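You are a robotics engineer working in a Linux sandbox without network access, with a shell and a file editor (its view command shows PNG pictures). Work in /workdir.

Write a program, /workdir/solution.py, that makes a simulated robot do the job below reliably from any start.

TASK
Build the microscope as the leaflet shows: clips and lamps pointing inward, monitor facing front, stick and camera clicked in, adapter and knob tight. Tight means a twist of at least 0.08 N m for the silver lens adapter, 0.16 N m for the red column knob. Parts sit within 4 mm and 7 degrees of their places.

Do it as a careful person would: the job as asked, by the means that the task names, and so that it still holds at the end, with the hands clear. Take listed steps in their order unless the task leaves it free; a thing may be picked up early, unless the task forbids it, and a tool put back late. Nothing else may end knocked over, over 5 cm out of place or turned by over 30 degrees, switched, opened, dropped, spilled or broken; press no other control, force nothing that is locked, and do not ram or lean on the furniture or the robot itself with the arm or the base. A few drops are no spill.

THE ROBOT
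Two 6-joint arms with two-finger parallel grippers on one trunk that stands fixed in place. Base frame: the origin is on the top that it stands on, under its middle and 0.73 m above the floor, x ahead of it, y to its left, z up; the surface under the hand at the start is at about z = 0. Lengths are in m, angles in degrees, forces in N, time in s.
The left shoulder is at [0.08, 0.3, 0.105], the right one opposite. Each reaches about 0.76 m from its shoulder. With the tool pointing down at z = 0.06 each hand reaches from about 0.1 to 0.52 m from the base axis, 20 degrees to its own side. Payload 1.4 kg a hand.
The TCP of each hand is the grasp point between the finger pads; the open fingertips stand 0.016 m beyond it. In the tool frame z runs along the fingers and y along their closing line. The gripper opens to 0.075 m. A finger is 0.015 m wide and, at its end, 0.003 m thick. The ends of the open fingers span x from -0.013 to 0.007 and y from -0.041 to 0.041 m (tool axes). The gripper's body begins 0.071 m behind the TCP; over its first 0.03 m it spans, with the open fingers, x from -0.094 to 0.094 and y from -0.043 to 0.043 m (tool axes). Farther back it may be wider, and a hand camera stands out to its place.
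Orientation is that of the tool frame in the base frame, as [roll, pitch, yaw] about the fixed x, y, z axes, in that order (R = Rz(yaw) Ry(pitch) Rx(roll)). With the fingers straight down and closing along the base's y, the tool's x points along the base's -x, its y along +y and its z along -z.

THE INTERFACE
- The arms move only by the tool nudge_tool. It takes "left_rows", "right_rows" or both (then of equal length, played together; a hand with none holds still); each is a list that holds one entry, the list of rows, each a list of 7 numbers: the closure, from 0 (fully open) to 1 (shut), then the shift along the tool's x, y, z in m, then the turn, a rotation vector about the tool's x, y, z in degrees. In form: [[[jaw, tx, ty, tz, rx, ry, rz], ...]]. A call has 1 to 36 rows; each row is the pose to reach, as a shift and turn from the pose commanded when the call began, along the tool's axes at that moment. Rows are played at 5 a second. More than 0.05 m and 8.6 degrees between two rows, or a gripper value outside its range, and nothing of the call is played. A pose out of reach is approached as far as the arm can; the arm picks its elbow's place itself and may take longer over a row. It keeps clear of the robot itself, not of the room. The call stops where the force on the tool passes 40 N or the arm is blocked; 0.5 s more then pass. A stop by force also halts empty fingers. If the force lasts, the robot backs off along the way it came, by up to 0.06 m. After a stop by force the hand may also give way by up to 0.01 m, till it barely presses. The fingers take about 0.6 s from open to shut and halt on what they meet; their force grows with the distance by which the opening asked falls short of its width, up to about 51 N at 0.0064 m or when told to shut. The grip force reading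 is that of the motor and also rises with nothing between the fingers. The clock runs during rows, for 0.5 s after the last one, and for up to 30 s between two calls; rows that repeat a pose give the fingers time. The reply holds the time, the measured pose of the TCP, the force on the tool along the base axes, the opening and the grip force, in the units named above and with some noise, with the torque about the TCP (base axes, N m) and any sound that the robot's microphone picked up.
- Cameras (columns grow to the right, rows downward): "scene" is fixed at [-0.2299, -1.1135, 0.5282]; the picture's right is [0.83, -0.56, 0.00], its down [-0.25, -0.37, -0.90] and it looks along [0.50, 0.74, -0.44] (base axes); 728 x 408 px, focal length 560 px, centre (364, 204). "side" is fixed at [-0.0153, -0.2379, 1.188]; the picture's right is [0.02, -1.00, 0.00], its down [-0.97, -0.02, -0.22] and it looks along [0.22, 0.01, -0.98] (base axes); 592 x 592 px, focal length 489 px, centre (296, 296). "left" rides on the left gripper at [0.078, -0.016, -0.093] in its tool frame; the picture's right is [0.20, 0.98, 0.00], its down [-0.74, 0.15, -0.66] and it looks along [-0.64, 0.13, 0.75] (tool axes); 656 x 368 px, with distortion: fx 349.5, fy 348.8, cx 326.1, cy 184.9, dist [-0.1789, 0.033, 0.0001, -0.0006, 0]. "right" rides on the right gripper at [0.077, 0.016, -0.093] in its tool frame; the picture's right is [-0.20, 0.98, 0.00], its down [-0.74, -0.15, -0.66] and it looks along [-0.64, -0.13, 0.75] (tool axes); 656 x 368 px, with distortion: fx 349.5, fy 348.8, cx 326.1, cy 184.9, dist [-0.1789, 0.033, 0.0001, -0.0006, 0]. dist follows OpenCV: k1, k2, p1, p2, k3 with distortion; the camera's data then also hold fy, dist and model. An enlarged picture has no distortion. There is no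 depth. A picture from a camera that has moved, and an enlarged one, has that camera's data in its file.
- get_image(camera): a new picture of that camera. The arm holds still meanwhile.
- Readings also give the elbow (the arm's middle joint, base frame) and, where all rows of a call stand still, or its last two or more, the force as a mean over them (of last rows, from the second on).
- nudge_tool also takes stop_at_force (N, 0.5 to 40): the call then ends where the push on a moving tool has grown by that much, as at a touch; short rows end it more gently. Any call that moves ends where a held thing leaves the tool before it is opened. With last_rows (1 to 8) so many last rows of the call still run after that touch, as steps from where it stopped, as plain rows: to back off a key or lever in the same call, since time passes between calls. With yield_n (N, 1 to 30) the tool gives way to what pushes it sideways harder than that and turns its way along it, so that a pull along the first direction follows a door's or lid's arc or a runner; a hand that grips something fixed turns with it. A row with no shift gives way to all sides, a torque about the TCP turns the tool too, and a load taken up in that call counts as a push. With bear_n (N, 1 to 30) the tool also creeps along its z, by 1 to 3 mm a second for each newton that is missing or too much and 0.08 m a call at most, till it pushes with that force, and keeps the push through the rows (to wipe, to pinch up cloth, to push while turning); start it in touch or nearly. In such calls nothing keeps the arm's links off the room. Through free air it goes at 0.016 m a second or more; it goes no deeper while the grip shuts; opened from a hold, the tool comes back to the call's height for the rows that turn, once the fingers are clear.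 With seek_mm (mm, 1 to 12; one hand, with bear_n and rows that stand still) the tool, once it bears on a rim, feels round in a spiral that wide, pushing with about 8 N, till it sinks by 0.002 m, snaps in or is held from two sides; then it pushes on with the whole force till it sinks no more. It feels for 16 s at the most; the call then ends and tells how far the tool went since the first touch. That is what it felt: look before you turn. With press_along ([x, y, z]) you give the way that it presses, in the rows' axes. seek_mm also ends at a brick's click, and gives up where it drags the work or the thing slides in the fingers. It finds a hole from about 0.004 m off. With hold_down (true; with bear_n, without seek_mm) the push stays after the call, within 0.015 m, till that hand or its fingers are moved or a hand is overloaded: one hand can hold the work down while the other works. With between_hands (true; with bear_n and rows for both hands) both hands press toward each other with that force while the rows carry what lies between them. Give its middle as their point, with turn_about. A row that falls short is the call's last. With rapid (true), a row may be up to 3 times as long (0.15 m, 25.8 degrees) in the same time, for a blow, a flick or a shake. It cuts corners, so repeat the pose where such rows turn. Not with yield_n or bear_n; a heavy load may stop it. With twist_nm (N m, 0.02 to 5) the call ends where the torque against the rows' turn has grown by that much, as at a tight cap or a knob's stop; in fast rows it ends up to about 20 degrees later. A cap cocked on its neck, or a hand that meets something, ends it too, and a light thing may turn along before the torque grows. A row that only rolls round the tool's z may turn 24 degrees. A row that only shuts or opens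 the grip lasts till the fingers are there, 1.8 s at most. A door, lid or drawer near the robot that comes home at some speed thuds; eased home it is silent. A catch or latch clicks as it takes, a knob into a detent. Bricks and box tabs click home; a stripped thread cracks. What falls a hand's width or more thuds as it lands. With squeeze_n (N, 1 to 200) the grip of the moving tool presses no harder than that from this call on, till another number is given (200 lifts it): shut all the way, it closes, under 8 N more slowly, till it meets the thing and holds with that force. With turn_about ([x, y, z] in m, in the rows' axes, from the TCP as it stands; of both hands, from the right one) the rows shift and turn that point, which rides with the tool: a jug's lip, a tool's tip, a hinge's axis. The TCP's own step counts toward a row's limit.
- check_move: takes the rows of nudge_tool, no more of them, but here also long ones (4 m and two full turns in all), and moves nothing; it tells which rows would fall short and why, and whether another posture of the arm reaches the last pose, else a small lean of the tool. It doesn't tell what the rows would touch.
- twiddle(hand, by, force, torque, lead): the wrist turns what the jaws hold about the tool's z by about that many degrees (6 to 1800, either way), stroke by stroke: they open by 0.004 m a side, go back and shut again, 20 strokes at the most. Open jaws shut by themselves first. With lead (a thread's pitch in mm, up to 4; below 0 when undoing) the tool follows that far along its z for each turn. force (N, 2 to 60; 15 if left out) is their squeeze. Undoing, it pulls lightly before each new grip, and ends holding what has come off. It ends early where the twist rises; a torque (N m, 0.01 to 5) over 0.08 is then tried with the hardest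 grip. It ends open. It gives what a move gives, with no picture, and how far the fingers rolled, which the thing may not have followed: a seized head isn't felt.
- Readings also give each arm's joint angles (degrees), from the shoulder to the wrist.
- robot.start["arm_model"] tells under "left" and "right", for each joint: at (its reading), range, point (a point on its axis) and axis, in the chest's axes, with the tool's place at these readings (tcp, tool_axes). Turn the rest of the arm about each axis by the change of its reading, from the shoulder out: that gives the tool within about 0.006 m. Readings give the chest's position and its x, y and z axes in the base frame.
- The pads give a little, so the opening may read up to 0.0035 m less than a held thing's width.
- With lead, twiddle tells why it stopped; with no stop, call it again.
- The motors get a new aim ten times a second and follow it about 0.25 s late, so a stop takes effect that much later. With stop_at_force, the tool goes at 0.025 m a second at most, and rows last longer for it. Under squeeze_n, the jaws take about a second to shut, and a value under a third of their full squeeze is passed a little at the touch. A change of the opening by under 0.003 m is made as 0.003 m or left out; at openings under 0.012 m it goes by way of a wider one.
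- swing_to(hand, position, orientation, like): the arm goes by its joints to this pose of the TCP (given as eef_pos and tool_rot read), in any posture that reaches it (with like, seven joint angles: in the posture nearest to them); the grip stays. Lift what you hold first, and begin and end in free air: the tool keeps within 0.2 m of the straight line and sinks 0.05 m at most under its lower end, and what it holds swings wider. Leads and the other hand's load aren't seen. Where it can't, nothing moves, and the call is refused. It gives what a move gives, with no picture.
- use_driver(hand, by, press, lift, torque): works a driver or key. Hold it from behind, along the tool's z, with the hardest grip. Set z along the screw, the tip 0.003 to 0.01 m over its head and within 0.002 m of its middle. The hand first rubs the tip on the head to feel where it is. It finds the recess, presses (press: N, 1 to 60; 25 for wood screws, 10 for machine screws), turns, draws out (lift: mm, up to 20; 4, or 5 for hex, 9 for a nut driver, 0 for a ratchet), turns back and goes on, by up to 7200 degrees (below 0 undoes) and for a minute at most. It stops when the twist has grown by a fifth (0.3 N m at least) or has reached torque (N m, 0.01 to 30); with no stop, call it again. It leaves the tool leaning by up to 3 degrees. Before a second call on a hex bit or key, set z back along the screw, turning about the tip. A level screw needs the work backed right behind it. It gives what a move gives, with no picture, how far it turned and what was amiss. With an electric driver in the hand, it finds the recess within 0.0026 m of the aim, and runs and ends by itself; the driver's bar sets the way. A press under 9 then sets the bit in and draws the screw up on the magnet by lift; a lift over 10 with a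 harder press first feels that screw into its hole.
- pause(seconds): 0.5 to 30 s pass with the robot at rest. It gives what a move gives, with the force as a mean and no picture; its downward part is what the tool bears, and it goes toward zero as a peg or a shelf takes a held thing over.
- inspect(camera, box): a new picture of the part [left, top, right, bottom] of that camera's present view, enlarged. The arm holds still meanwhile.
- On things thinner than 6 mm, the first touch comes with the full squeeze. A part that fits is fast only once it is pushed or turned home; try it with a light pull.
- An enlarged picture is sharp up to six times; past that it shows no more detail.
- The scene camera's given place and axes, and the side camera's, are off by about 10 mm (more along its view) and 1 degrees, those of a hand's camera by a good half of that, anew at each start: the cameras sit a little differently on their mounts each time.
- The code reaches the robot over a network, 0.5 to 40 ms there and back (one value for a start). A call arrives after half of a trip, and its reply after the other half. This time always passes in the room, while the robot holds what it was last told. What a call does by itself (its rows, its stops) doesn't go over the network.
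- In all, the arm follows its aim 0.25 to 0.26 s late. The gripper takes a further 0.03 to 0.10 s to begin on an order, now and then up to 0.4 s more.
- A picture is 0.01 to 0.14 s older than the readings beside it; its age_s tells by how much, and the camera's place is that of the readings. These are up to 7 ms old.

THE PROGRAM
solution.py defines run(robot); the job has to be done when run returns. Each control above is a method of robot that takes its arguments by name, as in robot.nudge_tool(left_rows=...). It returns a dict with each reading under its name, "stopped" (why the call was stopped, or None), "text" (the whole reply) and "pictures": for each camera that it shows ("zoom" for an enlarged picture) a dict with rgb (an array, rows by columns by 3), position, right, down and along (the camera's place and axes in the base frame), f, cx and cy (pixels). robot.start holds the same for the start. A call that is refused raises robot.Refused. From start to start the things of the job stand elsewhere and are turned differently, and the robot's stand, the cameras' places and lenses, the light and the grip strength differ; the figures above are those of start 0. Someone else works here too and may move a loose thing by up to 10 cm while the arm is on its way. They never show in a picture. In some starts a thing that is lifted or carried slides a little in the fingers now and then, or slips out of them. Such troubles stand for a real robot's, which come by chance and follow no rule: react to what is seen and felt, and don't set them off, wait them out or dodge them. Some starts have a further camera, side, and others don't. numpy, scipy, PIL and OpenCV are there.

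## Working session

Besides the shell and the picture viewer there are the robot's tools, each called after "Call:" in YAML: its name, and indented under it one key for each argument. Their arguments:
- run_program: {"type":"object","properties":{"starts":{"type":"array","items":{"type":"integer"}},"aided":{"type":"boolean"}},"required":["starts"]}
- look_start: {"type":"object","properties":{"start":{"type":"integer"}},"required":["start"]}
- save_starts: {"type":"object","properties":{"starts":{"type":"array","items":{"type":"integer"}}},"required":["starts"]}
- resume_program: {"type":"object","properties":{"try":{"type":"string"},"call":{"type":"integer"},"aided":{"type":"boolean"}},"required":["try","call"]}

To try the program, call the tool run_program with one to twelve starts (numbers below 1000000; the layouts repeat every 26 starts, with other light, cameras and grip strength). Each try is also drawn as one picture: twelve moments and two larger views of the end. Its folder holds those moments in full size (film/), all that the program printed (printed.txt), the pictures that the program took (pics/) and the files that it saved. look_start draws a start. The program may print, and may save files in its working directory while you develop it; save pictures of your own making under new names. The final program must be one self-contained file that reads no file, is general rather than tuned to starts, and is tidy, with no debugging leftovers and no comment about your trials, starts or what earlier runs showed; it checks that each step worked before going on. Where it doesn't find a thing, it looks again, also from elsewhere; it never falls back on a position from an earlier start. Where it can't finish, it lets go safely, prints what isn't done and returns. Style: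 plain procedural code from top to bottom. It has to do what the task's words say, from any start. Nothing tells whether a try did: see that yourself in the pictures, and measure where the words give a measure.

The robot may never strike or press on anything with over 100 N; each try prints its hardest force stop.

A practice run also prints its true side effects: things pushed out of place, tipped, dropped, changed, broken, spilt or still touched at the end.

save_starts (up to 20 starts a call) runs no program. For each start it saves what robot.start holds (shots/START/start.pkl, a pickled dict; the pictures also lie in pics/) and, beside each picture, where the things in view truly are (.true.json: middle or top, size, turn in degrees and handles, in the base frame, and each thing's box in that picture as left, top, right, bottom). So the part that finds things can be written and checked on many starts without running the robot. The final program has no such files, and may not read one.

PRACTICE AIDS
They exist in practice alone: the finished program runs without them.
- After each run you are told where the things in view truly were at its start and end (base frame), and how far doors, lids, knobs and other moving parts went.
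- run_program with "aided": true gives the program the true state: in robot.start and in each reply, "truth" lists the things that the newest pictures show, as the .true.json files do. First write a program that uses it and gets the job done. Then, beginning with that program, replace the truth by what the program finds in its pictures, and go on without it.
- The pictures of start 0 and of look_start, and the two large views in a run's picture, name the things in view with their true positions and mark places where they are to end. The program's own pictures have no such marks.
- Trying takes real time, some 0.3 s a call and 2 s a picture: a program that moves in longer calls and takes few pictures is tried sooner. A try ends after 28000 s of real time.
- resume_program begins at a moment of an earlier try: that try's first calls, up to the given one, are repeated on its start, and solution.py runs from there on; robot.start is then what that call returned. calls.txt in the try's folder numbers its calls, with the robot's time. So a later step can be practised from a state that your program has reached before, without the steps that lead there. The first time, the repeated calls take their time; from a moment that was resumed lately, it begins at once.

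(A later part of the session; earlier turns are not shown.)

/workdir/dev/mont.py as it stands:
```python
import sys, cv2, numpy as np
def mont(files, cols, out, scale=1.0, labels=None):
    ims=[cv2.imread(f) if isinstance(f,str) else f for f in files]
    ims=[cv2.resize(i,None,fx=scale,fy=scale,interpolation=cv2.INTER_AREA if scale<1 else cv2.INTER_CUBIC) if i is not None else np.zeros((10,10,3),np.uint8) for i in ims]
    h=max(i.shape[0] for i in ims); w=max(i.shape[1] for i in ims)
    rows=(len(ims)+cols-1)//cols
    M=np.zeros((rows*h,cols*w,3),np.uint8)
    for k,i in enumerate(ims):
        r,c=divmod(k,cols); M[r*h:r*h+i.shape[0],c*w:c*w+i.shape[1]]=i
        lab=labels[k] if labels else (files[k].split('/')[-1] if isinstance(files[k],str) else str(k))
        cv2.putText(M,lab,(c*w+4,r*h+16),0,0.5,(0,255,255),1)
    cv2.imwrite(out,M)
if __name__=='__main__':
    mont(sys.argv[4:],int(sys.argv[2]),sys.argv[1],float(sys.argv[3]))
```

```bash
cd /workdir; cat src/70_look.py | cut -c1-200
```

```text
# ---------------------------------------------------------------------------------------------------
# Looking: pictures, calibration and the search for the parts
# ---------------------------------------------------------------------------------------------------

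def picture_pose(picture):
    axes = np.array([picture["right"], picture["down"], picture["along"]]).T
    return pose(picture["position"], Rotation.from_matrix(axes).as_rotvec())


def camera_pose(arm, joints):
    return tool_pose(arm, joints) @ arm.mount


def view_from(arm, joints):
    """What is known of a hand camera's picture before it is taken."""
    camera, lens = camera_pose(arm, joints), arm.lens
    balls = {either: placed_balls(either, joints if either is arm else either.joints, either.opening)
             for either in (arm, other_arm(arm))}
    own, theirs = (np.c_[apply(inv(camera), centres), radii] for centres, radii in balls.values())
    theirs = theirs[(np.abs(theirs[:, :2]) - theirs[:, 2:3] < 2 * theirs[:, 3:]).all(1)]
    return Record(arm=arm, pose=camera, f=lens["f"], centre=np.array([lens["cx"], lens["cy"]]), table=arm.table,
                  size=np.array(lens["rgb"].shape[1::-1]), fingers=finger_shape(round(arm.opening, 1)),
                  other_arm=theirs, robot=np.vstack([own, theirs]))


def photograph(arm, points):
    """An enlarged picture from the hand's camera that takes in the points."""
    pic, (k1, k2) = view_from(arm, arm.joints), arm.lens["dist"][:2]
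    C = apply(inv(pic.pose), points)
    xy = np.clip(C[:, :2] / np.maximum(C[:, 2:], 0.02), -1.2, 1.2)
    r2 = (xy ** 2).sum(1, keepdims=True)
    pixels = xy * (1 + k1 * r2 + k2 * r2 ** 2) * pic.f + pic.centre
    low, high = np.clip(pixels.min(0) - 10, 0, pic.size), np.clip(pixels.max(0) + 10, 0, pic.size)
    half = np.maximum((high - low) / 2, pic.size / 10)
    middle = np.clip((low + high) / 2, half, pic.size - half)
    box = np.r_[middle - half, middle + half].round().astype(int).tolist()
    zoom = arm.job.robot.inspect(camera=arm.hand, box=box)["pictures"]["zoom"]
    pic.soft = cv2.GaussianBlur(np.asarray(zoom["rgb"], np.float32), (0, 0), 0.7)
    pic.f, pic.centre, pic.size = zoom["f"], np.array([zoom["cx"], zoom["cy"]]) - 0.5, np.array(pic.soft.shape[1::-1])
    pic.read = joints_for(arm.stated, picture_pose(zoom) @ inv(arm.stated.mount))
    pic.pose = camera_pose(arm, true_joints(arm, pic.read))
    return pic


@lru_cache(32)
def open_view(pic):
    """Where the picture shows something other than the robot."""
    mask = np.ones(pic.size[::-1], np.uint8)
    for centre, radius in zip(pic.robot[:, :3], pic.robot[:, 3] + 2 * MM):
        if centre[2] > 2.5 * radius and np.abs(centre[:2]).max() < 1.5 * centre[2]:
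            cv2.circle(mask, project(pic, centre).astype(int).tolist(), int(radius * pic.f / centre[2]), 0, -1)
    return mask


def news_in(pic):
    """How far each pixel shows something other than the known things in their own colours."""
    solids = [(apply(inv(pic.pose) @ T, s.corners), s.colour)
              for name, T in pic.arm.job.places.items() for s in shape_of(name).solids if s.colour]
    known = np.zeros(pic.size[::-1], np.float32)
    for corners, colour in sorted(solids, key=lambda s: pic.pose[2, :3] @ s[0].mean(0)):
        if corners[:, 2].min() > 0.02:
            mask = cv2.fillConvexPoly(np.zeros(known.shape, np.uint8), cv2.convexHull(project(pic, corners).astype(np.int32)), 1)
            known = np.where(mask, colour_map(pic, colour), known) if mask.any() else known
    return np.clip(2 - 2 * known, 0, 1)


def occluders(pic, name, T):
    """The fingers and the known things that may hide a thing at T, the latter set low to spare edges that rest on them."""
    job = pic.arm.job
    places = job.places | {part: T @ place for part, place in job.contents.get(name, {}).items()}
    if pic.arm.load:
        places[pic.arm.load.name] = pic.pose @ inv(pic.arm.mount) @ pic.arm.load.pose
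    target = project(pic, apply(inv(pic.pose) @ T, shape_of(name).corners))
    things = [(pic.fingers, inv(pic.arm.mount), 0.7 * MM)]
    for other, place in places.items():
        S, seen = shape_of(other), inv(pic.pose) @ place
        pixels = project(pic, apply(seen, S.corners))
        if other != name and S.visible and (pixels.min(0) < target.max(0)).all() and (pixels.max(0) > target.min(0)).all():
            things.append((S, inv(pic.pose) @ raised(place, -2 * MM), 0.5 * MM))
    return things


def measure(pic, name, guess, cover):
    """The pose of a thing near a guess, the share of its edges met, and the information gained."""
    T, score, info = fit(pic, shape_of(name), inv(pic.pose) @ guess, cover, occluders(pic, name, guess), pic.arm.job.rng)
    return pic.pose @ T, score, info


def shows_tongue(pic, name, T):
    points, _ = visible_edges(pic, shape_of(name), inv(pic.pose) @ T, occluders(pic, name, T))
    return (points[:, 0] > 8 * MM).sum() > 16


def find_tongue(pic, name, hub):
    """A clip's pose, turned about its hub to where the edges tell most about that turn; None if the picture does not tell."""
    poses, scores, infos = map(np.array, zip(*[measure(pic, name, T, spread(0.7, (0.3, 0.3, 6))) for T in hub @ YAWS]))
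    merit = scores * infos[:, 5, 5]
    best = poses[merit.argmax()]
    stands_out = merit.max() > 2.5 * merit[np.abs(yaw_of(inv(best) @ poses)) > 20].max()
    return best if stands_out and shows_tongue(pic, name, hub) and shows_tongue(pic, name, best) else None


def viewpoints(arm, target, near, far):
    """Safe joints from which the camera sees a point from above, clear of the fingers and of the arm."""
    low, high = (0, 0.1, 0, near, 10 * DEG, -0.3), (2 * np.pi, 58 * DEG, 2 * np.pi, far, 16 * DEG, 0.3)
    around, slant, roll, distance, up, aside = arm.job.rng.uniform(low, high, (12000, 6)).T
    camera = (pose(target, np.outer(around, UP)) @ pose(turn=np.outer(slant, (0, 1, 0)))
              @ pose(np.outer(distance, UP), np.outer(roll, UP)) @ FINGERS_DOWN @ pose(turn=np.c_[-up, aside, 0 * up]))
    joints = joints_for(arm, camera @ inv(arm.mount))
    joints = joints[joint_room(arm, joints) > 5 * DEG]
    joints = joints[swing_is_safe(joints)][:700]
    if len(joints):
        joints = joints[room_at(arm, joints) > 0.019]
        centres, radii = placed_balls(arm, joints, arm.opening)
        sight = np.linspace(camera_pose(arm, joints)[:, :3, 3], target, 12, axis=1)[:, 2:]
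        gaps = np.linalg.norm(centres[:, None, :15] - sight[:, :, None], axis=-1) - radii[:15]
        joints = joints[gaps.min((1, 2)) > 0.03]
    return joints


def clear_view(arm, names):
    """Joints from which the camera sees much of all these things, and the share of the worst seen one's edges."""
    places = arm.job.places

    def share(joints, name):
        view = view_from(arm, joints)
        points, _ = visible_edges(view, shape_of(name), inv(view.pose) @ places[name], occluders(view, name, places[name]))
        return len(points) / len(outline(shape_of(name), (inv(places[name]) @ view.pose)[:3, 3])[0])

    options = viewpoints(arm, apply(places[names[0]], shape_of(names[0]).corners).mean(0), 0.15, 0.32)[:30]
    return max(((joints, min(share(joints, name) for name in names)) for joints in options),
               key=lambda option: option[1], default=(None, 0))


def park(arm):
    if np.abs(arm.joints - PARKED[arm.hand]).max() > 5 * DEG:
        travel(arm, PARKED[arm.hand])


def make_room(arm):
    park(other_arm(arm))


def views_of(job, target, half, count):
    """Wide pictures of a square of the table, from different sides."""
    by_reach = sorted(job.arms.values(), key=lambda a: abs(np.linalg.norm(target - SHOULDERS[a.hand]) - 0.33))
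    for arm, far in zip(by_reach * 2, (0.48, 0.48, 0.7, 0.7)):
        make_room(arm)
        options = viewpoints(arm, target, 0.3, far)
        if len(options) > 5:
            break
    else:
        return []
    set_jaw(arm, 0)
    ways = camera_pose(arm, options)[:, :3, 3] - target
    ways /= np.linalg.norm(ways, axis=1, keepdims=True)
    merit, pics = ways[:, 2].copy(), []
    for _ in range(count):
        best = np.argmax(merit - 0.05 * np.abs(options - arm.joints).max(1))
        travel(arm, options[best])
        pics.append(photograph(arm, target + half * np.array([(1, 1, 0), (1, -1, 0), (-1, 1, 0), (-1, -1, 0)])))
        pics[-1].news = news_in(pics[-1])
        merit -= np.maximum(0, 0.6 - np.linalg.norm(ways - ways[best], axis=1))
    return pics


def find_mount(arm):
    """Finds how the camera really sits, from its own view of the fingers, and the table's colour in it."""
    for target in ((0.35, 0.1, 0), (0.3, 0.0, 0), (0.4, 0.2, 0)):
        target = np.array(target) * (1, np.sign(SHOULDERS[arm.hand][1]), 1)
        options = viewpoints(arm, target, 0.35, 0.55)
        travel(arm, options[np.abs(options - arm.joints).max(1).argmin()])
        set_jaw(arm, 60)
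        pic = photograph(arm, apply(camera_pose(arm, arm.joints), [(-0.8, -0.55, 1), (0.8, 0.5, 1)]))
        T, score, _ = fit(pic, pic.fingers, inv(arm.stated.mount), spread(6, 0.4), [], arm.job.rng)
        colours = np.log(pic.soft[::4, ::4].reshape(-1, 3) + 4)
        colours = colours[colours.mean(1) > np.percentile(colours.mean(1), 35)]
        green = colours @ (-0.5, 1, -0.5)
        arm.table = np.exp(np.median(colours[green > np.percentile(green, 60)], 0)) - 4
        if score > 0.55:
            arm.mount = arm.seen_mount = inv(T)
            return
    raise Trouble(f"the {arm.hand} camera does not see its fingers")


def calibrate(job):
    """Fits the joints' offsets and give, the cameras' mounts, the arms' feet and the base's place to all views of it."""
    sizes = np.r_[DEG * np.array([0.6, 0.9, 0.9, 3, 3, 3, 0, 0.06, 0.07, 0.2, 0.3, 0.2]), [0.7 * MM] * 3, [0.25 * DEG] * 3,
                  [10 * MM] * 3, 0.3 * DEG, 0.6 * DEG, 0]
    start = job.places["base"]

    def misfit(x):
        job.places["base"], out = start @ at(20 * x[0], 20 * x[1], 0, 2 * x[2]), [0.01 * x[:3], x[3:]]
        for arm, v in zip(job.arms.values(), x[3:].reshape(2, -1) * sizes):
            arm.offsets, arm.give, arm.mount = v[:6], GIVE + v[6:12], from_vector(v[12:18]) @ arm.seen_mount
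            arm.foot = arm.stated.foot @ from_vector(v[18:])
            gap = tool_pose(arm, true_joints(arm, HOME)) - tool_pose(arm.stated, HOME)
            out.append(gap[:3, 3] / (2 * MM, 2 * MM, 4 * MM))
            if arm.sightings:
                read, seen, weight = map(np.array, zip(*arm.sightings))
                error = to_vector(inv(camera_pose(arm, true_joints(arm, read)) @ seen) @ job.places["base"])
                out.append((weight @ error[..., None]).ravel())
        return np.concatenate(out)

    job.calibration = least_squares(misfit, np.r_[0, 0, 0, job.calibration[3:]], loss="soft_l1", f_scale=2, max_nfev=12).x
    misfit(job.calibration)
    for arm in job.arms.values():
        arm.joints, job.places[arm.hand + " foot"] = true_joints(arm, arm.read), arm.foot


def note_sighting(pic, T, info):
    seen = inv(pic.pose) @ T
    cover = 4 * inv(info + inv(spread(30, 10))) + spread(0.3, 0.12, inv(seen) @ inv(pic.arm.mount)) + spread(0.3, 0.05)
    pic.arm.sightings.append((pic.read, seen, np.linalg.cholesky(inv(cover)).T))
    calibrate(pic.arm.job)


CELL, RIM = 3 * MM, 50                                            # a map's cell, and the cells of its border


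def map_axes(middle, half):
    return [m + CELL * np.arange(-int(h / CELL) - RIM, int(h / CELL) + RIM) for m, h in zip(middle, half)]


@lru_cache(64)
def colour_layer(pics, middle, half, colour, level):
    """A map of how well a level plane over the table suits a colour in all pictures."""
    xs, ys = map_axes(middle, half)
    grid = np.stack(np.broadcast_arrays(xs[:, None], ys, 0.012 * level + 0.003), -1)
    total, weight = 0, np.float32(0.2)
    for pic in pics:
        pixels = project(pic, apply(inv(pic.pose), grid)).astype(np.float32)
        seen = cv2.remap(open_view(pic), pixels, None, cv2.INTER_NEAREST)
        total += seen * cv2.remap(colour_map(pic, colour) * pic.news, pixels, None, cv2.INTER_LINEAR)
        weight += seen
    return total / weight


def likely_poses(pics, name, middle, half, yaws, rest=np.eye(4)):
    """The best places on the table for a thing, by its colours in all pictures and by other colours around it."""
    xs, ys = map_axes(middle, half)
    S = shape_of(name)
    corners, inside = apply(rest, S.corners), apply(rest, S.inside)
    angles = np.arange(24) * np.pi / 12
    ways = np.c_[np.cos(angles), np.sin(angles), 0 * angles]
    body = inside.mean(0) * (1, 1, 0)
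    halo = body + ways * (((corners - body) @ ways.T).max(0) + 4 * MM)[:, None]
    probes = [(inside, S.colours, 1 / len(inside)), (halo, ["any"] * len(halo), -1 / len(halo))]
    for part, place in pics[0].arm.job.contents.get(name, {}).items():
        probes.append((apply(place, shape_of(part).inside), shape_of(part).colours, 0.15 / len(shape_of(part).inside)))
    merit = np.zeros((len(yaws), len(xs) - 2 * RIM, len(ys) - 2 * RIM), np.float32)
    for plane, yaw in zip(merit, yaws):
        for points, colours, weight in probes:
            for (x, y, z), colour in zip(apply(at(yaw=yaw), points), colours):
                i, j = np.clip([RIM + round(x / CELL), RIM + round(y / CELL)], 0, 2 * RIM)
                layer = colour_layer(tuple(pics), tuple(middle), half, colour, int(max(z, 0) / 0.012))
                plane += weight * layer[i:i + plane.shape[0], j:j + plane.shape[1]]
    found = []
    while len(found) < 40 and merit.max() > 0.15:
        k, i, j = np.unravel_index(merit.argmax(), merit.shape)
        found.append((pose((xs[i + RIM], ys[j + RIM], 0), yaws[k] * DEG * UP) @ rest, float(merit[k, i, j])))
        alike = np.abs((np.array(yaws) - yaws[k] + 180) % 360 - 180) < 100
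        merit[alike, max(0, i - 6):i + 7, max(0, j - 6):j + 7] = -1
    return found


def find_base(job):
    """Looks along the table until the base is seen, then calibrates each arm on it from many postures."""
    for x, y in ((0.3, -0.22), (0.3, 0.05), (0.3, 0.25), (0.3, -0.4), (0.3, -0.1)) * 2:
        for pic in views_of(job, np.array([x, y, 0]), 0.22, 1):
            guesses = likely_poses([pic], "base", (x, y), (0.12, 0.2), range(-20, 21, 5))[:2]
            fits = [measure(pic, "base", T, spread((8, 8, 12), (2.5, 2.5, 4))) for T, _ in guesses]
            T, score, info = max(fits, key=lambda f: f[1], default=(None, 0, None))
            if score > 0.45:
                job.places["base"] = pose(T[:3, 3] * (1, 1, 0), to_vector(T)[5] * UP)
                note_sighting(pic, T, info)
        if "base" in job.places:
            break
    else:
        raise Trouble("the base was not found")
    del job.places["anything"]
    for arm in (pic.arm, *[other for other in job.arms.values() if other is not pic.arm]):
        make_room(arm)
        set_jaw(arm, 0)
        base = job.places["surroundings"] = job.places["loose parts"] = job.places["base"]
        options = viewpoints(arm, apply(base, [(0.01, 0, 0.04)])[0], 0.24, 0.44)
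        apart = np.minimum(np.linalg.norm(options - arm.joints, axis=1), 1)
        for count in range(min(14, len(options))):
            best = np.argmax(apart - 0.25 * np.abs(options - arm.joints).max(1))
            distance = np.linalg.norm(options - options[best], axis=1)
            apart = distance if count == 0 else np.minimum(apart, distance)
            travel(arm, options[best])
            base, doubt = job.places["base"], max(0.25, 0.7 ** len(arm.sightings))
            pic = photograph(arm, apply(base, 1.1 * SHAPES["base"].corners))
            T, score, info = measure(pic, "base", base, spread(14 * doubt, 3 * doubt, inv(base) @ pic.pose))
            if score > 0.45:
                note_sighting(pic, T, info)
        if len(arm.sightings) < 6:
            raise Trouble(f"the {arm.hand} arm could not be calibrated")
    job.places["surroundings"] = job.places["loose parts"] = job.places["base"]


def centre_of(name, T):
    return apply(T, shape_of(name).inside).mean(0)


def floor_under(name, T):
    return apply(T, shape_of(name).corners)[:, 2].min()


def is_flat(name, T):
    """Whether a thing lies on the table with one of its axes upright."""
    return np.abs(T[2, :3]).max() > 0.97 and floor_under(name, T) < 4 * MM


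def has_fallen(job, name):
    T = job.places[name]
    return not (holder_round(job, name) or (T[2, 2] > 0.999 and is_flat(name, T)))


def can_rest(job, name, T):
    """Whether a thing at T keeps out of all that is known, and lies flat on the table or else touches something."""
    inside = apply(T, shape_of(name).inside)
    gap = min(distances(apply(inv(place), inside), shape_of(other).solids).min() for other, place in job.places.items()
              if other not in ("table", "loose parts", "surroundings"))
    return gap > -3 * MM and (is_flat(name, T) or gap < 12 * MM)


def tumbles(name):
    """The poses, apart from their yaw, in which a part may lie or lean on the table or on something low."""
    for axis, angle, floor in product(np.eye(3)[:2], range(0, 360, 30), (0, 0.02, 0.035)):
        turn = pose(turn=angle * DEG * axis)
        if (angle % 180 or axis[0]) and (turn[2, 2] > -0.1 or not PARTS[kind_of(name)].reversible):
            yield pose(np.r_[-centre_of(name, turn)[:2], floor - floor_under(name, turn)]) @ turn


def showing(pics, name, T):
    """The three pictures that show a thing best."""
    shown = []
    for pic in pics:
        points = apply(inv(pic.pose) @ T, shape_of(name).corners)
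        share = np.mean(in_frame(pic, points) * sample(pic, open_view(pic), points))
        shown.append(share ** 4 * pic.f / abs(points[:, 2].mean()) if share > 0.6 else 0)
    return [pics[i] for i in np.argsort(shown)[:-4:-1] if shown[i]]


def confirm(pics, name, guess, lean):
    """Fits a thing, which may lean by some degrees, in the pictures that show it best.

    Gives its mean pose and the mean share of edges met."""
    def fits_round(T, slack, turn):
        axes = inv(T) @ pose(centre_of(name, T))
        cover = spread(slack * np.array([6, 6, 1.5 + 0.5 * lean]), (0.5 + slack * lean, 0.5 + slack * lean, turn), axes)
        return [measure(pic, name, T, cover) for pic in showing(pics, name, guess)]

    T, score, _ = max(fits_round(guess, 1, 12), key=lambda f: f[1], default=(guess, 0, None))
    if score < 0.3:
        return T, score / 2
    for slack in (0.4, 0.2) if lean else (0.4,):
        fits = fits_round(T, slack, 2)
        scores = np.array([f[1] for f in fits]) + 1e-3
        T = T @ from_vector(np.average([to_vector(inv(T) @ f[0]) for f in fits], 0, scores ** 4))
    return T, scores.mean()


def candidates(job, pics, name, middle, half, fallen):
    """Poses at which a loose thing may be, each with the share of its edges met and the merit of its colours."""
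    turn = PARTS[kind_of(name)].turn
    yaws = yaw_of(YAWS) if fallen else yaw_of(job.places["base"]) + np.arange(-turn / 2, turn / 2 + (not turn), 7.5)
    guesses = [guess for rest in (tumbles(name) if fallen else [np.eye(4)])
               for guess in likely_poses(pics, name, middle, half, yaws, rest)]
    guesses = (guess for guess in sorted(guesses, key=lambda g: -g[1]) if can_rest(job, name, guess[0]))
    guesses = list(islice(guesses, 40 if fallen else 10))
    return [(*confirm(pics, name, T, 12 * fallen), merit) for T, merit in guesses if merit > guesses[0][1] - 0.25]


def spot(job, pics, name, middle, half, wanted, looks=0, fallen=False):
    """Looks for a loose thing in pictures of a part of the table, and notes its place. Tells whether it was found.

    Until a place has met the wanted share of edges in two pictures, it takes some closer looks at the likeliest ones."""
    looked = []
    while True:
        fits = candidates(job, pics, name, middle, half, fallen)
        T, score, _ = max(fits, key=lambda f: f[1] + 0.5 * f[2], default=(None, 0, 0))
        if score > wanted and len(showing(pics, name, T)) > 1:
            break
        centres = [centre_of(name, T) for T, _, _ in sorted(fits, key=lambda f: -0.5 * f[1] - f[2])]
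        centres = [centre for centre in centres if all(np.linalg.norm(centre - other) > 0.04 for other in looked)]
        if not centres or len(looked) == looks:
            return False
        looked.append(centres[0])
        pics += views_of(job, centres[0], 0.09, 2)
    if kind_of(name) == "clip":
        turned = (find_tongue(pic, name, T) for pic in showing(pics, name, T))
        T = next((place for place in turned if place is not None), T)
    job.places |= {name: T} | {part: T @ place for part, place in job.contents.get(name, {}).items()}
    return True


def survey(job):
    """Finds all loose things on the table round the base, the plain ones before the doubtful ones."""
    base, pics = job.places["base"], []
    for shift, wanted in ((0, 0.44), (0.04, 0.37), (-0.04, 0.3)):
        for y, x in ((0.34, -0.07), (0.34, 0.16), (0.15, 0.16), (0.15, -0.07), (-0.22, -0.07), (-0.22, 0.16),
                     (-0.44, 0.16), (-0.44, -0.07)):
            pics += views_of(job, apply(base, [(x + shift, y + shift, 0)])[0], 0.135, 2)
        for looks, name in product((0, 3), LOOSE):
            if name not in job.places:
                spot(job, pics, name, base[:2, 3] + (0.04, -0.06), (0.28, 0.5), wanted + 0.04 * (not looks), looks)
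        if all(name in job.places for name in LOOSE):
            del job.places["loose parts"]
            return
    raise Trouble("not found: " + ", ".join(name for name in LOOSE if name not in job.places))


def holder_round(job, name):
    """The wooden holder that a part stands in, if any."""
    return next((holder for holder, parts in job.contents.items() if name in parts), None)


def steps_left(job):
    return [step for step in LEAFLET if step not in job.done]


def spot_at_seat(job, name, last, wanted):
    """Looks whether a part that was last over its seat has dropped onto it, and notes its place if so."""
    step = steps_left(job)[0]
    seat = job.places[step.parent] @ step.seat
    if kind_of(name) != step.kind or np.linalg.norm((last - seat)[:2, 3]) > 0.02:
        return False
    seat = min(seat @ symmetries(name), key=lambda T: np.linalg.norm(T - last))
    pics = views_of(job, centre_of(name, raised(seat, step.depth / 2)), 0.12, 3)
    fits = [confirm(pics, name, raised(seat, height), 4) for height in np.linspace(0, step.depth, 2 + int(step.depth / 0.008))]
    T, score = max(fits, key=lambda f: f[1])
    if score > wanted:
        job.places[name] = T
    return score > wanted


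def find_again(job, name):
    """Looks for a thing round its last place, and then farther afield, standing or fallen over."""
    name = holder_round(job, name) or name
    lost = {thing: job.places.pop(thing) for thing in (name, *job.contents.get(name, ()))}
    last, pics, wanted = centre_of(name, lost[name]) * (1, 1, 0), [], 0.46 - 0.02 * job.failures
    job.places["loose parts"] = job.places["base"]
    try:
        if spot_at_seat(job, name, lost[name], wanted):
            return
        for half, shifts in ((0.13, [(0, 0)]), (0.25, product((-0.1, 0.1), repeat=2))):
            for shift in shifts:
                pics += views_of(job, last + (*shift, 0), 0.15, 3)
            for looks, fallen in ((1, False), (2, name not in job.contents)):
                if pics and spot(job, pics, name, last[:2], (half, half), wanted, looks, fallen):
                    return
        raise Trouble(f"the {name} was not found again")
    finally:
        job.places = lost | job.places
        del job.places["loose parts"]


def begin(robot):
    job = Record(robot=robot, rng=np.random.default_rng(0), arms={}, calibration=np.zeros(51), done={}, missing=[],
                 contents={holder: dict(parts) for holder, parts in CONTENTS.items()}, snaps=0, failures=0,
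                 places={name: np.eye(4) for name in ("table", "mast", "anything")})
    for hand in SHOULDERS:
        lens = robot.start["pictures"][hand]
        mount = inv(read_pose(robot.start, hand)) @ picture_pose(lens)
        stated = Record(foot=pose(SHOULDERS[hand]), mount=mount)
        job.arms[hand] = Record(job=job, hand=hand, lens=lens, stated=stated, foot=stated.foot, seen_mount=mount,
                                mount=mount, offsets=np.zeros(6), give=GIVE, sightings=[], table=np.full(3, 128.0),
                                jaw=FULL_OPENING, load=None)
    take_readings(job, robot.start)
    for arm in job.arms.values():
        arm.aim, job.places[arm.hand + " foot"] = arm.read, arm.foot
    return job
```

```bash
cd /workdir; cat > dev/slides.py <<'E'
import re,glob,sys,numpy as np
for f in sorted(glob.glob('runs/0[23][0-9]_start*/log.txt')):
    if int(f[5:8])<int(sys.argv[1]): continue
    L=open(f).read().split('\n'); prev=None; last=''
    for l in L:
        mm=re.match(r'\s*\[(\d+)\] ([lr]) ([a-z ]+) (\d\.\d\d) d=\[(.*?)\] err=\[(.*?)\]',l)
        if mm: last=mm
        m2=re.match(r'\s*\[(\d+)\] load (\w+) \[(.*?)\]',l)
        if m2 and last and last.group(1)==m2.group(1):
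            v=np.array(m2.group(3).split(),float); e=np.array(last.group(6).split(),float); d=np.array(last.group(5).split(),float)
            if np.linalg.norm(d[:3])>7 and np.abs(d[3:]).max()<400 and (np.linalg.norm(v[:3])>4 or np.allclose(v[[0,2,4]],0,atol=0.11)) or (abs(e[2])>6 and last.group(3) not in('bracket','focus arm','monitor','plate')) or m2.group(2)=='False':
                print(f[5:-8],m2.group(1),last.group(3),last.group(4),m2.group(2),'d',d,'err',e)
E
python3 dev/slides.py 26 | cut -c1-200 | head -70
```

```text
028_start1 843 long sleeve 0.57 True d [  0.    0.2 -11.    0.1  -1.9  -0. ] err [-2.5 -2.2 -1.4]
028_start20 943 monitor 0.66 True d [ 0.  -3.8  9.2 -1.2  0.   0.4] err [2.9 0.9 0.1]
028_start5 393 adapter 0.24 False d [-0.1  1.6  2.7 -0.3  0.   0. ] err [-1.7  0.7  1.7]
028_start5 395 adapter 0.25 False d [-0.1  1.8  2.3  3.2  0.   0. ] err [-0.8  2.1  2.4]
032_start6 655 camera 0.33 True d [  0.4  -1.  -14.  -12.    0.1  -0. ] err [ 0.8 -3.7  9.4]
032_start6 657 camera 0.75 True d [ 0.6  3.4 -7.6 11.1 -0.6 -0. ] err [1.  1.6 1.5]
032_start6 1068 monitor 0.00 False d [ 0.  0. -0. -0. -0. -0.] err [-2.  -5.5  5.2]
032_start6 1077 monitor 0.30 True d [-0.4 -8.   7.9 -8.3 -0.1 -0.3] err [ -2.1 -13.7  12. ]
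032_start6 1081 monitor 0.10 False d [-0.1 -0.1  0.1  0.2 -0.  -0.1] err [-1.  -6.4  4.6]
032_start6 1095 monitor 0.00 False d [ 0. -0. -0. -0.  0. -0.] err [ 1.4 -5.3  6. ]
032_start6 1104 monitor 0.00 False d [0. 0. 0. 0. 0. 0.] err [ 0.5 -5.2  5.3]
032_start6 1118 monitor 0.00 False d [ 0.  0. -0.  0.  0.  0.] err [ 1.1 -4.7  6.1]
032_start7 204 second clip 0.34 True d [ 4.4  8.4  1.9  1.9 -1.1  0. ] err [ 2.4  0.5 -1.1]
032_start7 639 first clip 0.00 False d [ 0. -0.  0.  0.  0. -0.] err [ 0.1  0.3 -1.7]
032_start8 453 adapter 0.22 False d [-0.1  1.4  0.7  0.6 -0.   0. ] err [ 0.6 -1.7  1.8]
034_start12 1114 monitor 0.00 False d [-0.  0. -0. -0.  0.  0.] err [-0.4 -0.8  1.3]
034_start12 1125 monitor 0.00 False d [ 0.  0.  0.  0. -0. -0.] err [0.2 0.4 2.2]
034_start12 1134 monitor 0.00 False d [ 0.  0. -0. -0.  0. -0.] err [ 2.8 -0.2  2. ]
034_start12 1143 monitor 0.00 False d [ 0.  0.  0. -0.  0. -0.] err [ 2.2 -0.4  1.3]
034_start13 300 long sleeve 0.65 True d [ 1.8  0.1 -7.2 -0.1 -2.   0. ] err [-0.6  1.6  0.5]
034_start13 898 monitor 0.64 True d [  0.7   0.9 -14.4  -0.2  -0.1   0.1] err [-2.5 -2.   4.7]
034_start13 917 monitor 0.00 False d [ 0.  0. -0.  0. -0. -0.] err [ 1.  -0.9  1.6]
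034_start13 921 monitor 0.00 False d [ 0. -0. -0. -0.  0. -0.] err [ 1.5 -0.8  2.8]
034_start14 892 monitor 0.56 True d [ 0.3 -3.9  6.1  0.5 -0.  -0.2] err [-1.1 -3.1 -1.4]
034_start14 932 monitor 0.00 False d [ 0. -0.  0. -0. -0.  0.] err [-1.6 -2.1  1.5]
034_start14 938 monitor 0.06 False d [-0.  -5.6  5.8 -6.6  0.  -0. ] err [-1.4 -8.6  7.8]
034_start14 958 monitor 0.00 False d [-0.2  8.  -9.4  8.4  0.5 -0.1] err [ 2.   7.8 -0.3]
034_start16 993 monitor 0.00 False d [ 0. -0. -0.  0. -0.  0.] err [ 0.2  4.7 -0.4]
034_start16 1004 monitor 0.00 False d [ 0.  0.  0.  0. -0. -0.] err [-0.9  3.3  0.3]
034_start16 1013 monitor 0.00 False d [ 0.  0. -0. -0. -0.  0.] err [3.2 4.  0.6]
034_start16 1018 monitor 0.00 False d [ 0. -0. -0. -0.  0.  0.] err [2.8 4.7 0.1]
034_start16 1021 monitor 0.00 False d [ 0.  0. -0. -0.  0.  0.] err [0.2 3.7 0.6]
034_start19 991 monitor 0.00 False d [0. 0. 0. 0. 0. 0.] err [5.  0.7 1.8]
034_start47 367 long sleeve 0.50 True d [-7.2  0.3 -0.7  0.1  6.2 -0. ] err [-5.3  4.  -0.3]
036_start23 326 long sleeve 0.78 True d [-3.6  0.9 -0.1  0.3  2.7  0. ] err [ 2.7  0.2 18.2]
036_start23 334 long sleeve 0.77 True d [-1.7  0.6 -0.   0.1  1.5  0.1] err [ 1.6 -1.4 16.1]
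036_start23 371 long sleeve 0.61 True d [  4.   -0.1 -13.7  -0.1  -1.3  -0. ] err [ 4.3 -0.2  0.8]
036_start23 375 long sleeve 0.64 True d [ 0.6  1.   0.   0.4 -0.8  0.1] err [ 0.8  0.9 14.8]
036_start23 382 long sleeve 0.67 True d [ 0.3  1.2  0.   0.5 -0.6  0.1] err [ 1.2  0.5 14.6]
036_start23 401 long sleeve 0.87 True d [-14.7   0.2 -11.8   0.1  11.2   0. ] err [-7.9 -0.4  1.4]
036_start23 406 long sleeve 0.48 True d [-0.8  0.5  0.   0.2  0.3  0. ] err [11.8 -0.3 14.6]
036_start23 425 long sleeve 0.92 True d [-32.1   0.5  -4.    0.2  26.2   0. ] err [-9.2 -0.5  1.2]
036_start23 430 long sleeve 0.68 True d [ 4.3  0.6 -6.   0.3 -2.1  0. ] err [34.9 -0.1 14.6]
036_start23 460 long sleeve 0.66 True d [ 4.5  0.7 -6.4  0.3 -2.2  0. ] err [31.  -1.   9.6]
036_start23 469 long sleeve 0.67 True d [ 4.5  0.5 -6.5  0.3 -2.2  0. ] err [32.1 -1.3 10.6]
036_start23 500 long sleeve 0.70 True d [ 2.1  0.2 -4.7  0.2 -1.1  0. ] err [37.1 -1.  15.2]
036_start23 528 long sleeve 0.67 True d [ 3.5  1.  -4.8  0.4 -1.7  0. ] err [35.7 -2.  12.6]
036_start23 535 long sleeve 0.67 True d [ 3.4  0.8 -4.8  0.4 -1.6  0. ] err [36.5 -0.4 12.1]
036_start29 1006 second clip 0.00 False d [ 0. -0.  0.  0. -0.  0.] err [ 1.2 -1.2 -0.2]
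```

```bash
cd /workdir; grep -n "base 0\.\|=====\|stopped\|leant" runs/036_start25/log.txt | grep -v "^.*stops so far: [0-9]*$" | sed -n 28,110p | cut -c1-150
```

```text
28:   [70] r base 0.66 d=[ 0.  -0.  -0.  -0.  -0.   0.1] 
29:   [72] r base 0.64 d=[-0.4 -0.2  0.   0.1  0.1 -0.2] 
30:   [74] r base 0.63 d=[-1.1  1.2  0.2  0.2  0.3  0.1] 
58:===== plate 271.4 318
74:   [128] r base 0.52 d=[ 0.8 -0.4 -0.2 -0.  -0.1 -0.1] 
79:   [137] r base 0.60 d=[ 0.4 -0.6  0.4 -0.2 -0.1 -0.1] 
83:===== clip 318.2 372
102:   [153] r base 0.70 d=[ 1.  -0.3 -0.   0.1 -0.  -0.1] 
107:   [162] r base 0.71 d=[ 0.3 -0.2  0.1  0.2  0.  -0.1] 
112:===== clip 354.8 419
147:   [200] r base 0.71 d=[ 0.7 -0.1 -0.2 -0.1 -0.   0.1] 
152:   [209] r base 0.72 d=[ 0.2  0.3  0.  -0.   0.   0.1] 
164:===== stick 448.0 546
183:   [230] r base 0.60 d=[ 0.5 -0.7 -0.4 -0.1  0.   0. ] 
190:   [239] r base 0.64 d=[-0.4  0.1  0.2 -0.   0.2  0.1] 
195:===== lamp 481.4 594
214:   [255] r base 0.61 d=[ 0.6 -0.4 -0.1  0.  -0.2  0. ] 
218:   [258] r base 0.60 d=[ 0.8 -0.8  0.   0.  -0.2 -0. ] 
223:   [267] r base 0.63 d=[ 0.4 -0.2  0.4 -0.1 -0.1  0.1] 
228:===== lamp 514.7 650
247:   [286] r base 0.69 d=[ 0.6 -1.  -0.7 -0.2 -0.2 -0.1] 
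251:   [290] r base 0.67 d=[ 0.7 -1.1 -0.2 -0.1 -0.1 -0. ] 
258:   [305] r base 0.69 d=[ 0.7 -0.2 -0.2  0.  -0.1 -0. ] 
263:===== long sleeve 569.4 760
277:   [324] r base 0.63 d=[ 0.   0.1 -0.  -0.   0.  -0. ] 
280:   [328] stopped in row 25 (right hand): the force on the tool changed by as much as was asked; the commanded pose now lies on the row's line, as 
283:   [331] stopped in row 15 (right hand): the force on the tool changed by as much as was asked; the commanded pose now lies on the row's line, as 
288:   [339] r base 0.52 d=[-0.6 -0.5 -0.1 -0.   0.1 -0.1] 
292:===== focus arm 633.6 884
309:   [353] r base 0.00 d=[-0.  0.  0. -0.  0.  0.] 
314:   [362] r base 0.77 d=[ 0.1 -0.8 -0.6 -0.   0.1 -0.1] 
319:===== lens 671.9 951
350:===== adapter 710.5 1017
444:===== camera 908.8 1351
473:===== short sleeve 942.0 1393
488:   [562] r base 0.60 d=[-0.9 -0.  -0.3 -0.   0.1 -0. ] 
493:   [571] r base 0.56 d=[ 0.1  0.1 -0.5 -0.  -0.  -0. ] 
497:===== bracket 976.8 1432
527:   [599] l base 0.31 d=[ 0.4 -0.  -0.1  0.   0.   0. ] 
528:   [606] stopped in row 2 (left hand): the arm was blocked stops so far: 1 stopped in row 2 (left hand): the arm was blocked; the commanded pose i
529:[606] >> Fitting the bracket: the arm was stopped on its way.
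542:    raise Trouble("the arm was stopped on its way")
555:   [610] l base 0.09 d=[ 0.2  0.  -0.   0.   0.   0. ] 
561:   [616] stopped in row 2 (left hand): the arm was blocked stops so far: 2 stopped in row 2 (left hand): the arm was blocked; the commanded pose i
562:[616] >> Fitting the bracket: the arm was stopped on its way.
575:    raise Trouble("the arm was stopped on its way")
599:   [621] l base 0.06 d=[ 0.1  0.   0.  -0.   0.   0. ] 
604:   [626] stopped in row 2 (left hand): the arm was blocked stops so far: 3 stopped in row 2 (left hand): the arm was blocked; the commanded pose i
605:[626] >> Fitting the bracket: the arm was stopped on its way.
618:    raise Trouble("the arm was stopped on its way")
631:   [630] l base 0.11 d=[ 0.2  0.1  0.4 -0.   0.   0. ] 
636:   [635] stopped in row 2 (left hand): the arm was blocked stops so far: 4 stopped in row 2 (left hand): the arm was blocked; the commanded pose i
637:[635] >> Fitting the bracket: the arm was stopped on its way.
650:    raise Trouble("the arm was stopped on its way")
674:   [640] l base 0.09 d=[ 0.1  0.   0.1 -0.   0.   0. ] 
680:   [646] stopped in row 2 (left hand): the arm was blocked stops so far: 5 stopped in row 2 (left hand): the arm was blocked; the commanded pose i
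681:[646] >> Fitting the bracket: the arm was stopped on its way.
694:    raise Trouble("the arm was stopped on its way")
707:   [650] l base 0.13 d=[ 0.1 -0.   0.  -0.   0.   0. ] 
712:   [655] stopped in row 2 (left hand): the arm was blocked stops so far: 6 stopped in row 2 (left hand): the arm was blocked; the commanded pose i
713:[655] >> Fitting the bracket: the arm was stopped on its way.
726:    raise Trouble("the arm was stopped on its way")
```

```bash
cd /workdir; python3 dev/calls.py 036_start25 596 607 "left_eef_pos left_joint_angles left_contact_force" 2>&1 | cut -c1-220 | head -30; cat dev/calls.py | head -20; sed -n 497,527p runs/036_start25/log.txt | cut -c1-170
```

```text
596 r 29 rows last [   0.5 -158.1 -495.7 -425.2    0.9 -106.    16.2] pos [ 173.6 -611.6  314.2] [175.2, 61.3, 104.1] F [1.2, -1.3, 2.4] op 0.0396   t 1026.0
597 l 24 rows last [   1.  -281.6 -190.8  141.9   32.3  -50.2   10.8] pos [ 350.6 -292.7  210.2] [-11.2, 89.7, -99.8] F [-0.2, 13.0, 2.6] op 0.0352   t 1031.3
598 inspect
599 inspect
600 l 3 rows last [  1.    9.1 -16.1  10.1   1.4  -1.3   0.1] pos [ 351.1 -298.4  207.3] [24.3, 87.3, -63.8] F [1.2, 13.3, 3.5] op 0.0352   t 1032.8
601 l 2 rows last [  1.    3.2 -15.1   5.1   1.8   0.7  -0.5] pos [ 349.8 -300.2  206.5] [22.6, 87.0, -65.0] F [1.6, 18.2, 2.9] op 0.0352   t 1033.7
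602 l 2 rows last [  1.   -2.7 -12.5   4.6   2.1   0.1  -0. ] pos [ 349.3 -301.6  206.4] [23.3, 87.0, -63.7] F [-0.2, 19.0, 1.6] op 0.0352   t 1034.6
603 l 2 rows last [  1.    2.7 -12.6   1.9   2.7   0.6  -0.4] pos [ 348.1 -302.2  206.5] [29.6, 86.8, -57.5] F [3.9, 15.0, 2.2] op 0.0352   t 1035.5
604 l 2 rows last [  1.    2.9 -11.5   1.2   2.6   0.7  -0.9] pos [ 347.5 -302.5  206.7] [31.7, 86.9, -55.5] F [7.1, 11.0, 2.2] op 0.0352   t 1036.4
605 l 2 rows last [  1.    1.8 -10.8   1.2   2.5   0.4  -0.8] pos [ 347.  -302.7  206.7] [30.9, 86.9, -56.5] F [8.7, 10.2, 2.3] op 0.0352   t 1037.3
606 l 2 rows last [  1.    2.6 -10.2   1.    2.3   0.5  -0.8] pos [ 353.9 -299.9  206.6] [35.0, 86.9, -51.3] F [2.5, -1.2, 0.6] op 0.0352 stopped in row 2 (left hand): the arm was blocked; the commanded pose is now the m
607 get_image
"""calls.py run lo hi keys...: raw calls with truth"""
import pickle,sys,numpy as np
run=sys.argv[1]; lo,hi=int(sys.argv[2]),int(sys.argv[3]); L=pickle.load(open(f'/workdir/runs/{run}/log.pkl','rb'))
for n,k,kw,r in L:
    if lo<=n<=hi:
        h='left' if 'left_rows' in kw or kw.get('camera')=='left' else 'right'
        if k=='nudge_tool':
            rows=np.array(kw[h+'_rows'][0]); print(n,h[0],len(rows),'rows last',(rows[-1]*[1,1000,1000,1000,1,1,1]).round(1),'pos',(np.array(r[h+'_eef_pos'])*1000).round(1),r[h+'_tool_rot'],'F',r[h+'_contact_force'],'op',r[h+'_opening'],r.get('stopped') or '',r.get('heard') or '','t',r['time_s'])
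        else: print(n,k)
        s=' | '.join(f"{t['name'].split()[-1]} {(np.array(t['centre'])*1000).round(1)} y{t['yaw']:.0f} t{t['tilt']}" for key in sys.argv[4:] for t in r.get('truth') or [] if key in t['name'])
        if s: print('      ',s)
===== bracket 976.8 1432
[572] saved before12
   [572] PLAN bracket 0.95 r+6>l+90
   [575] r bracket 0.53 d=[ 0.6  0.2 -0.8  0.   0.1 -0.2] err=[-2.  -1.4 -1.5] tilt=[-0.1 -0.1] yaw=0.1
   [577] r bracket 0.54 d=[ 0.4 -0.3 -0.5  0.   0.2 -0. ] err=[-2.2 -1.8 -2.1] tilt=[-0.1 -0.3] yaw=0.0
   [580] r bracket 0.46 d=[ 0.9 -0.   0.2  0.1  0.  -0.4] err=[-0.8 -1.9 -2.2] tilt=[-0.3 -0.3] yaw=-0.5
   [580] r bracket 0.46 d=[ 0.9 -0.   0.3  0.1  0.  -0.3] err=[-0.8 -1.8 -2.2] tilt=[-0.3 -0.3] yaw=-0.5
   [580] load True [-0.9 -0.4 -0.1 -0.   0.   0.4]
   [580] close_on r tool [ 450.25 -542.24   16.19] q [-34.  52. -34. -21.   4.  44.] F [-1.6, 1.7, 0.7] M [-0.11, -0.04, -0.08] open 23.5 t 995.1
   [582] r bracket 0.52 d=[ 0.6 -0.1 -0.7  0.  -0.2 -0.2] err=[-1.  -1.2 -2.4] tilt=[ 0.2 -0.4] yaw=-0.4
   [582] r bracket 0.53 d=[ 0.7 -0.2 -0.9  0.  -0.3 -0.2] err=[-1.1 -1.3 -2.6] tilt=[ 0.2 -0.3] yaw=-0.3
   [582] load True [-1.4 -0.3  0.4 -0.  -0.2  0.2]
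   [584] r bracket 0.49 d=[-0.2 -0.6 -0.8  0.1  0.  -0. ] err=[ 8.8 -9.7 50.4] tilt=[ 22.3 -37.6] yaw=0.0
   [584] r bracket 0.49 d=[-0.3 -0.6 -0.6  0.1  0.1 -0. ] err=[ 8.8 -9.8 50.5] tilt=[ 22.3 -37.6] yaw=0.1
   [584] load True [-1.1 -0.6  1.2 -0.  -0.2  0. ]
   [587] l bracket 0.59 d=[ 0.5 -0.8  4.3  0.4  0.2 -0.1] err=[ 10.1 -13.2  53.7] tilt=[ 22.  -37.9] yaw=-0.1
   [589] l bracket 0.61 d=[-0.3  0.6  0.2  0.3  0.3 -0. ] err=[ 10.6 -12.8  54. ] tilt=[ 21.8 -38.2] yaw=-0.1
   [592] l bracket 0.58 d=[ 0.9 -0.2  0.7 -0.1 -0.1 -0.4] err=[ 10.9 -13.5  53.9] tilt=[ 22.3 -38. ] yaw=-0.2
   [592] l bracket 0.58 d=[ 1.  -0.2  0.8 -0.1 -0.  -0.4] err=[ 11.  -13.6  53.9] tilt=[ 22.3 -38. ] yaw=-0.2
   [592] load True [-0.7 -0.2  0.9  0.4 -0.1 -0.1]
   [592] close_on l tool [329.79  58.75 142.58] q [-40.  -6.  23. -56.   8.  15.] F [-0.2, 1.9, 0.6] M [-0.07, 0.03, -0.04] open 35.2 t 1016.6
   [595] l bracket 0.58 d=[ 0.2 -0.2  0.  -0.   0.  -0.3] err=[ 10.9 -13.7  53.5] tilt=[ 22.3 -38.1] yaw=-0.3
   [595] l bracket 0.58 d=[ 0.2 -0.2  0.1 -0.   0.  -0.3] err=[ 10.9 -13.7  53.5] tilt=[ 22.3 -38.1] yaw=-0.3
   [595] load True [-0.8 -0.2  1.1  0.3 -0.  -0. ]
   [596] PLAN bracket 0.31 l+90
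[596] saved held12
   [596] seat [ 68.6   0.  172.8   0.    0.  -90. ]
   [598] l bracket 0.60 d=[ 0.4  0.2  0.2  0.   1.1 -0. ] err=[-2.4 -4.8  2.1] tilt=[ 0.6 -1.5] yaw=-0.6
   [598] l bracket 0.63 d=[0.6 0.3 0.5 0.  1.6 0. ] err=[-2.4 -5.   2.4] tilt=[ 0.6 -1.9] yaw=-0.5
   [598] load True [-1.1  0.2  1.7  0.   1.1  0. ]
   [599] l base 0.31 d=[ 0.4 -0.  -0.1  0.   0.   0. ] 
```

```bash
cd /workdir/runs/036_start25/fits; ls | awk -F_ '$1>=595 && $1<=612' | tr '\n' ' '; python3 /workdir/dev/mont.py /tmp/a.png 2 0.9 0598_bracket.jpg 0599_base.jpg 0607_trouble.jpg 0610_base.jpg
```

```text
0595_bracket.jpg 0598_bracket.jpg 0599_base.jpg 0607_trouble.jpg 0609_bracket.jpg 0610_base.jpg 
```

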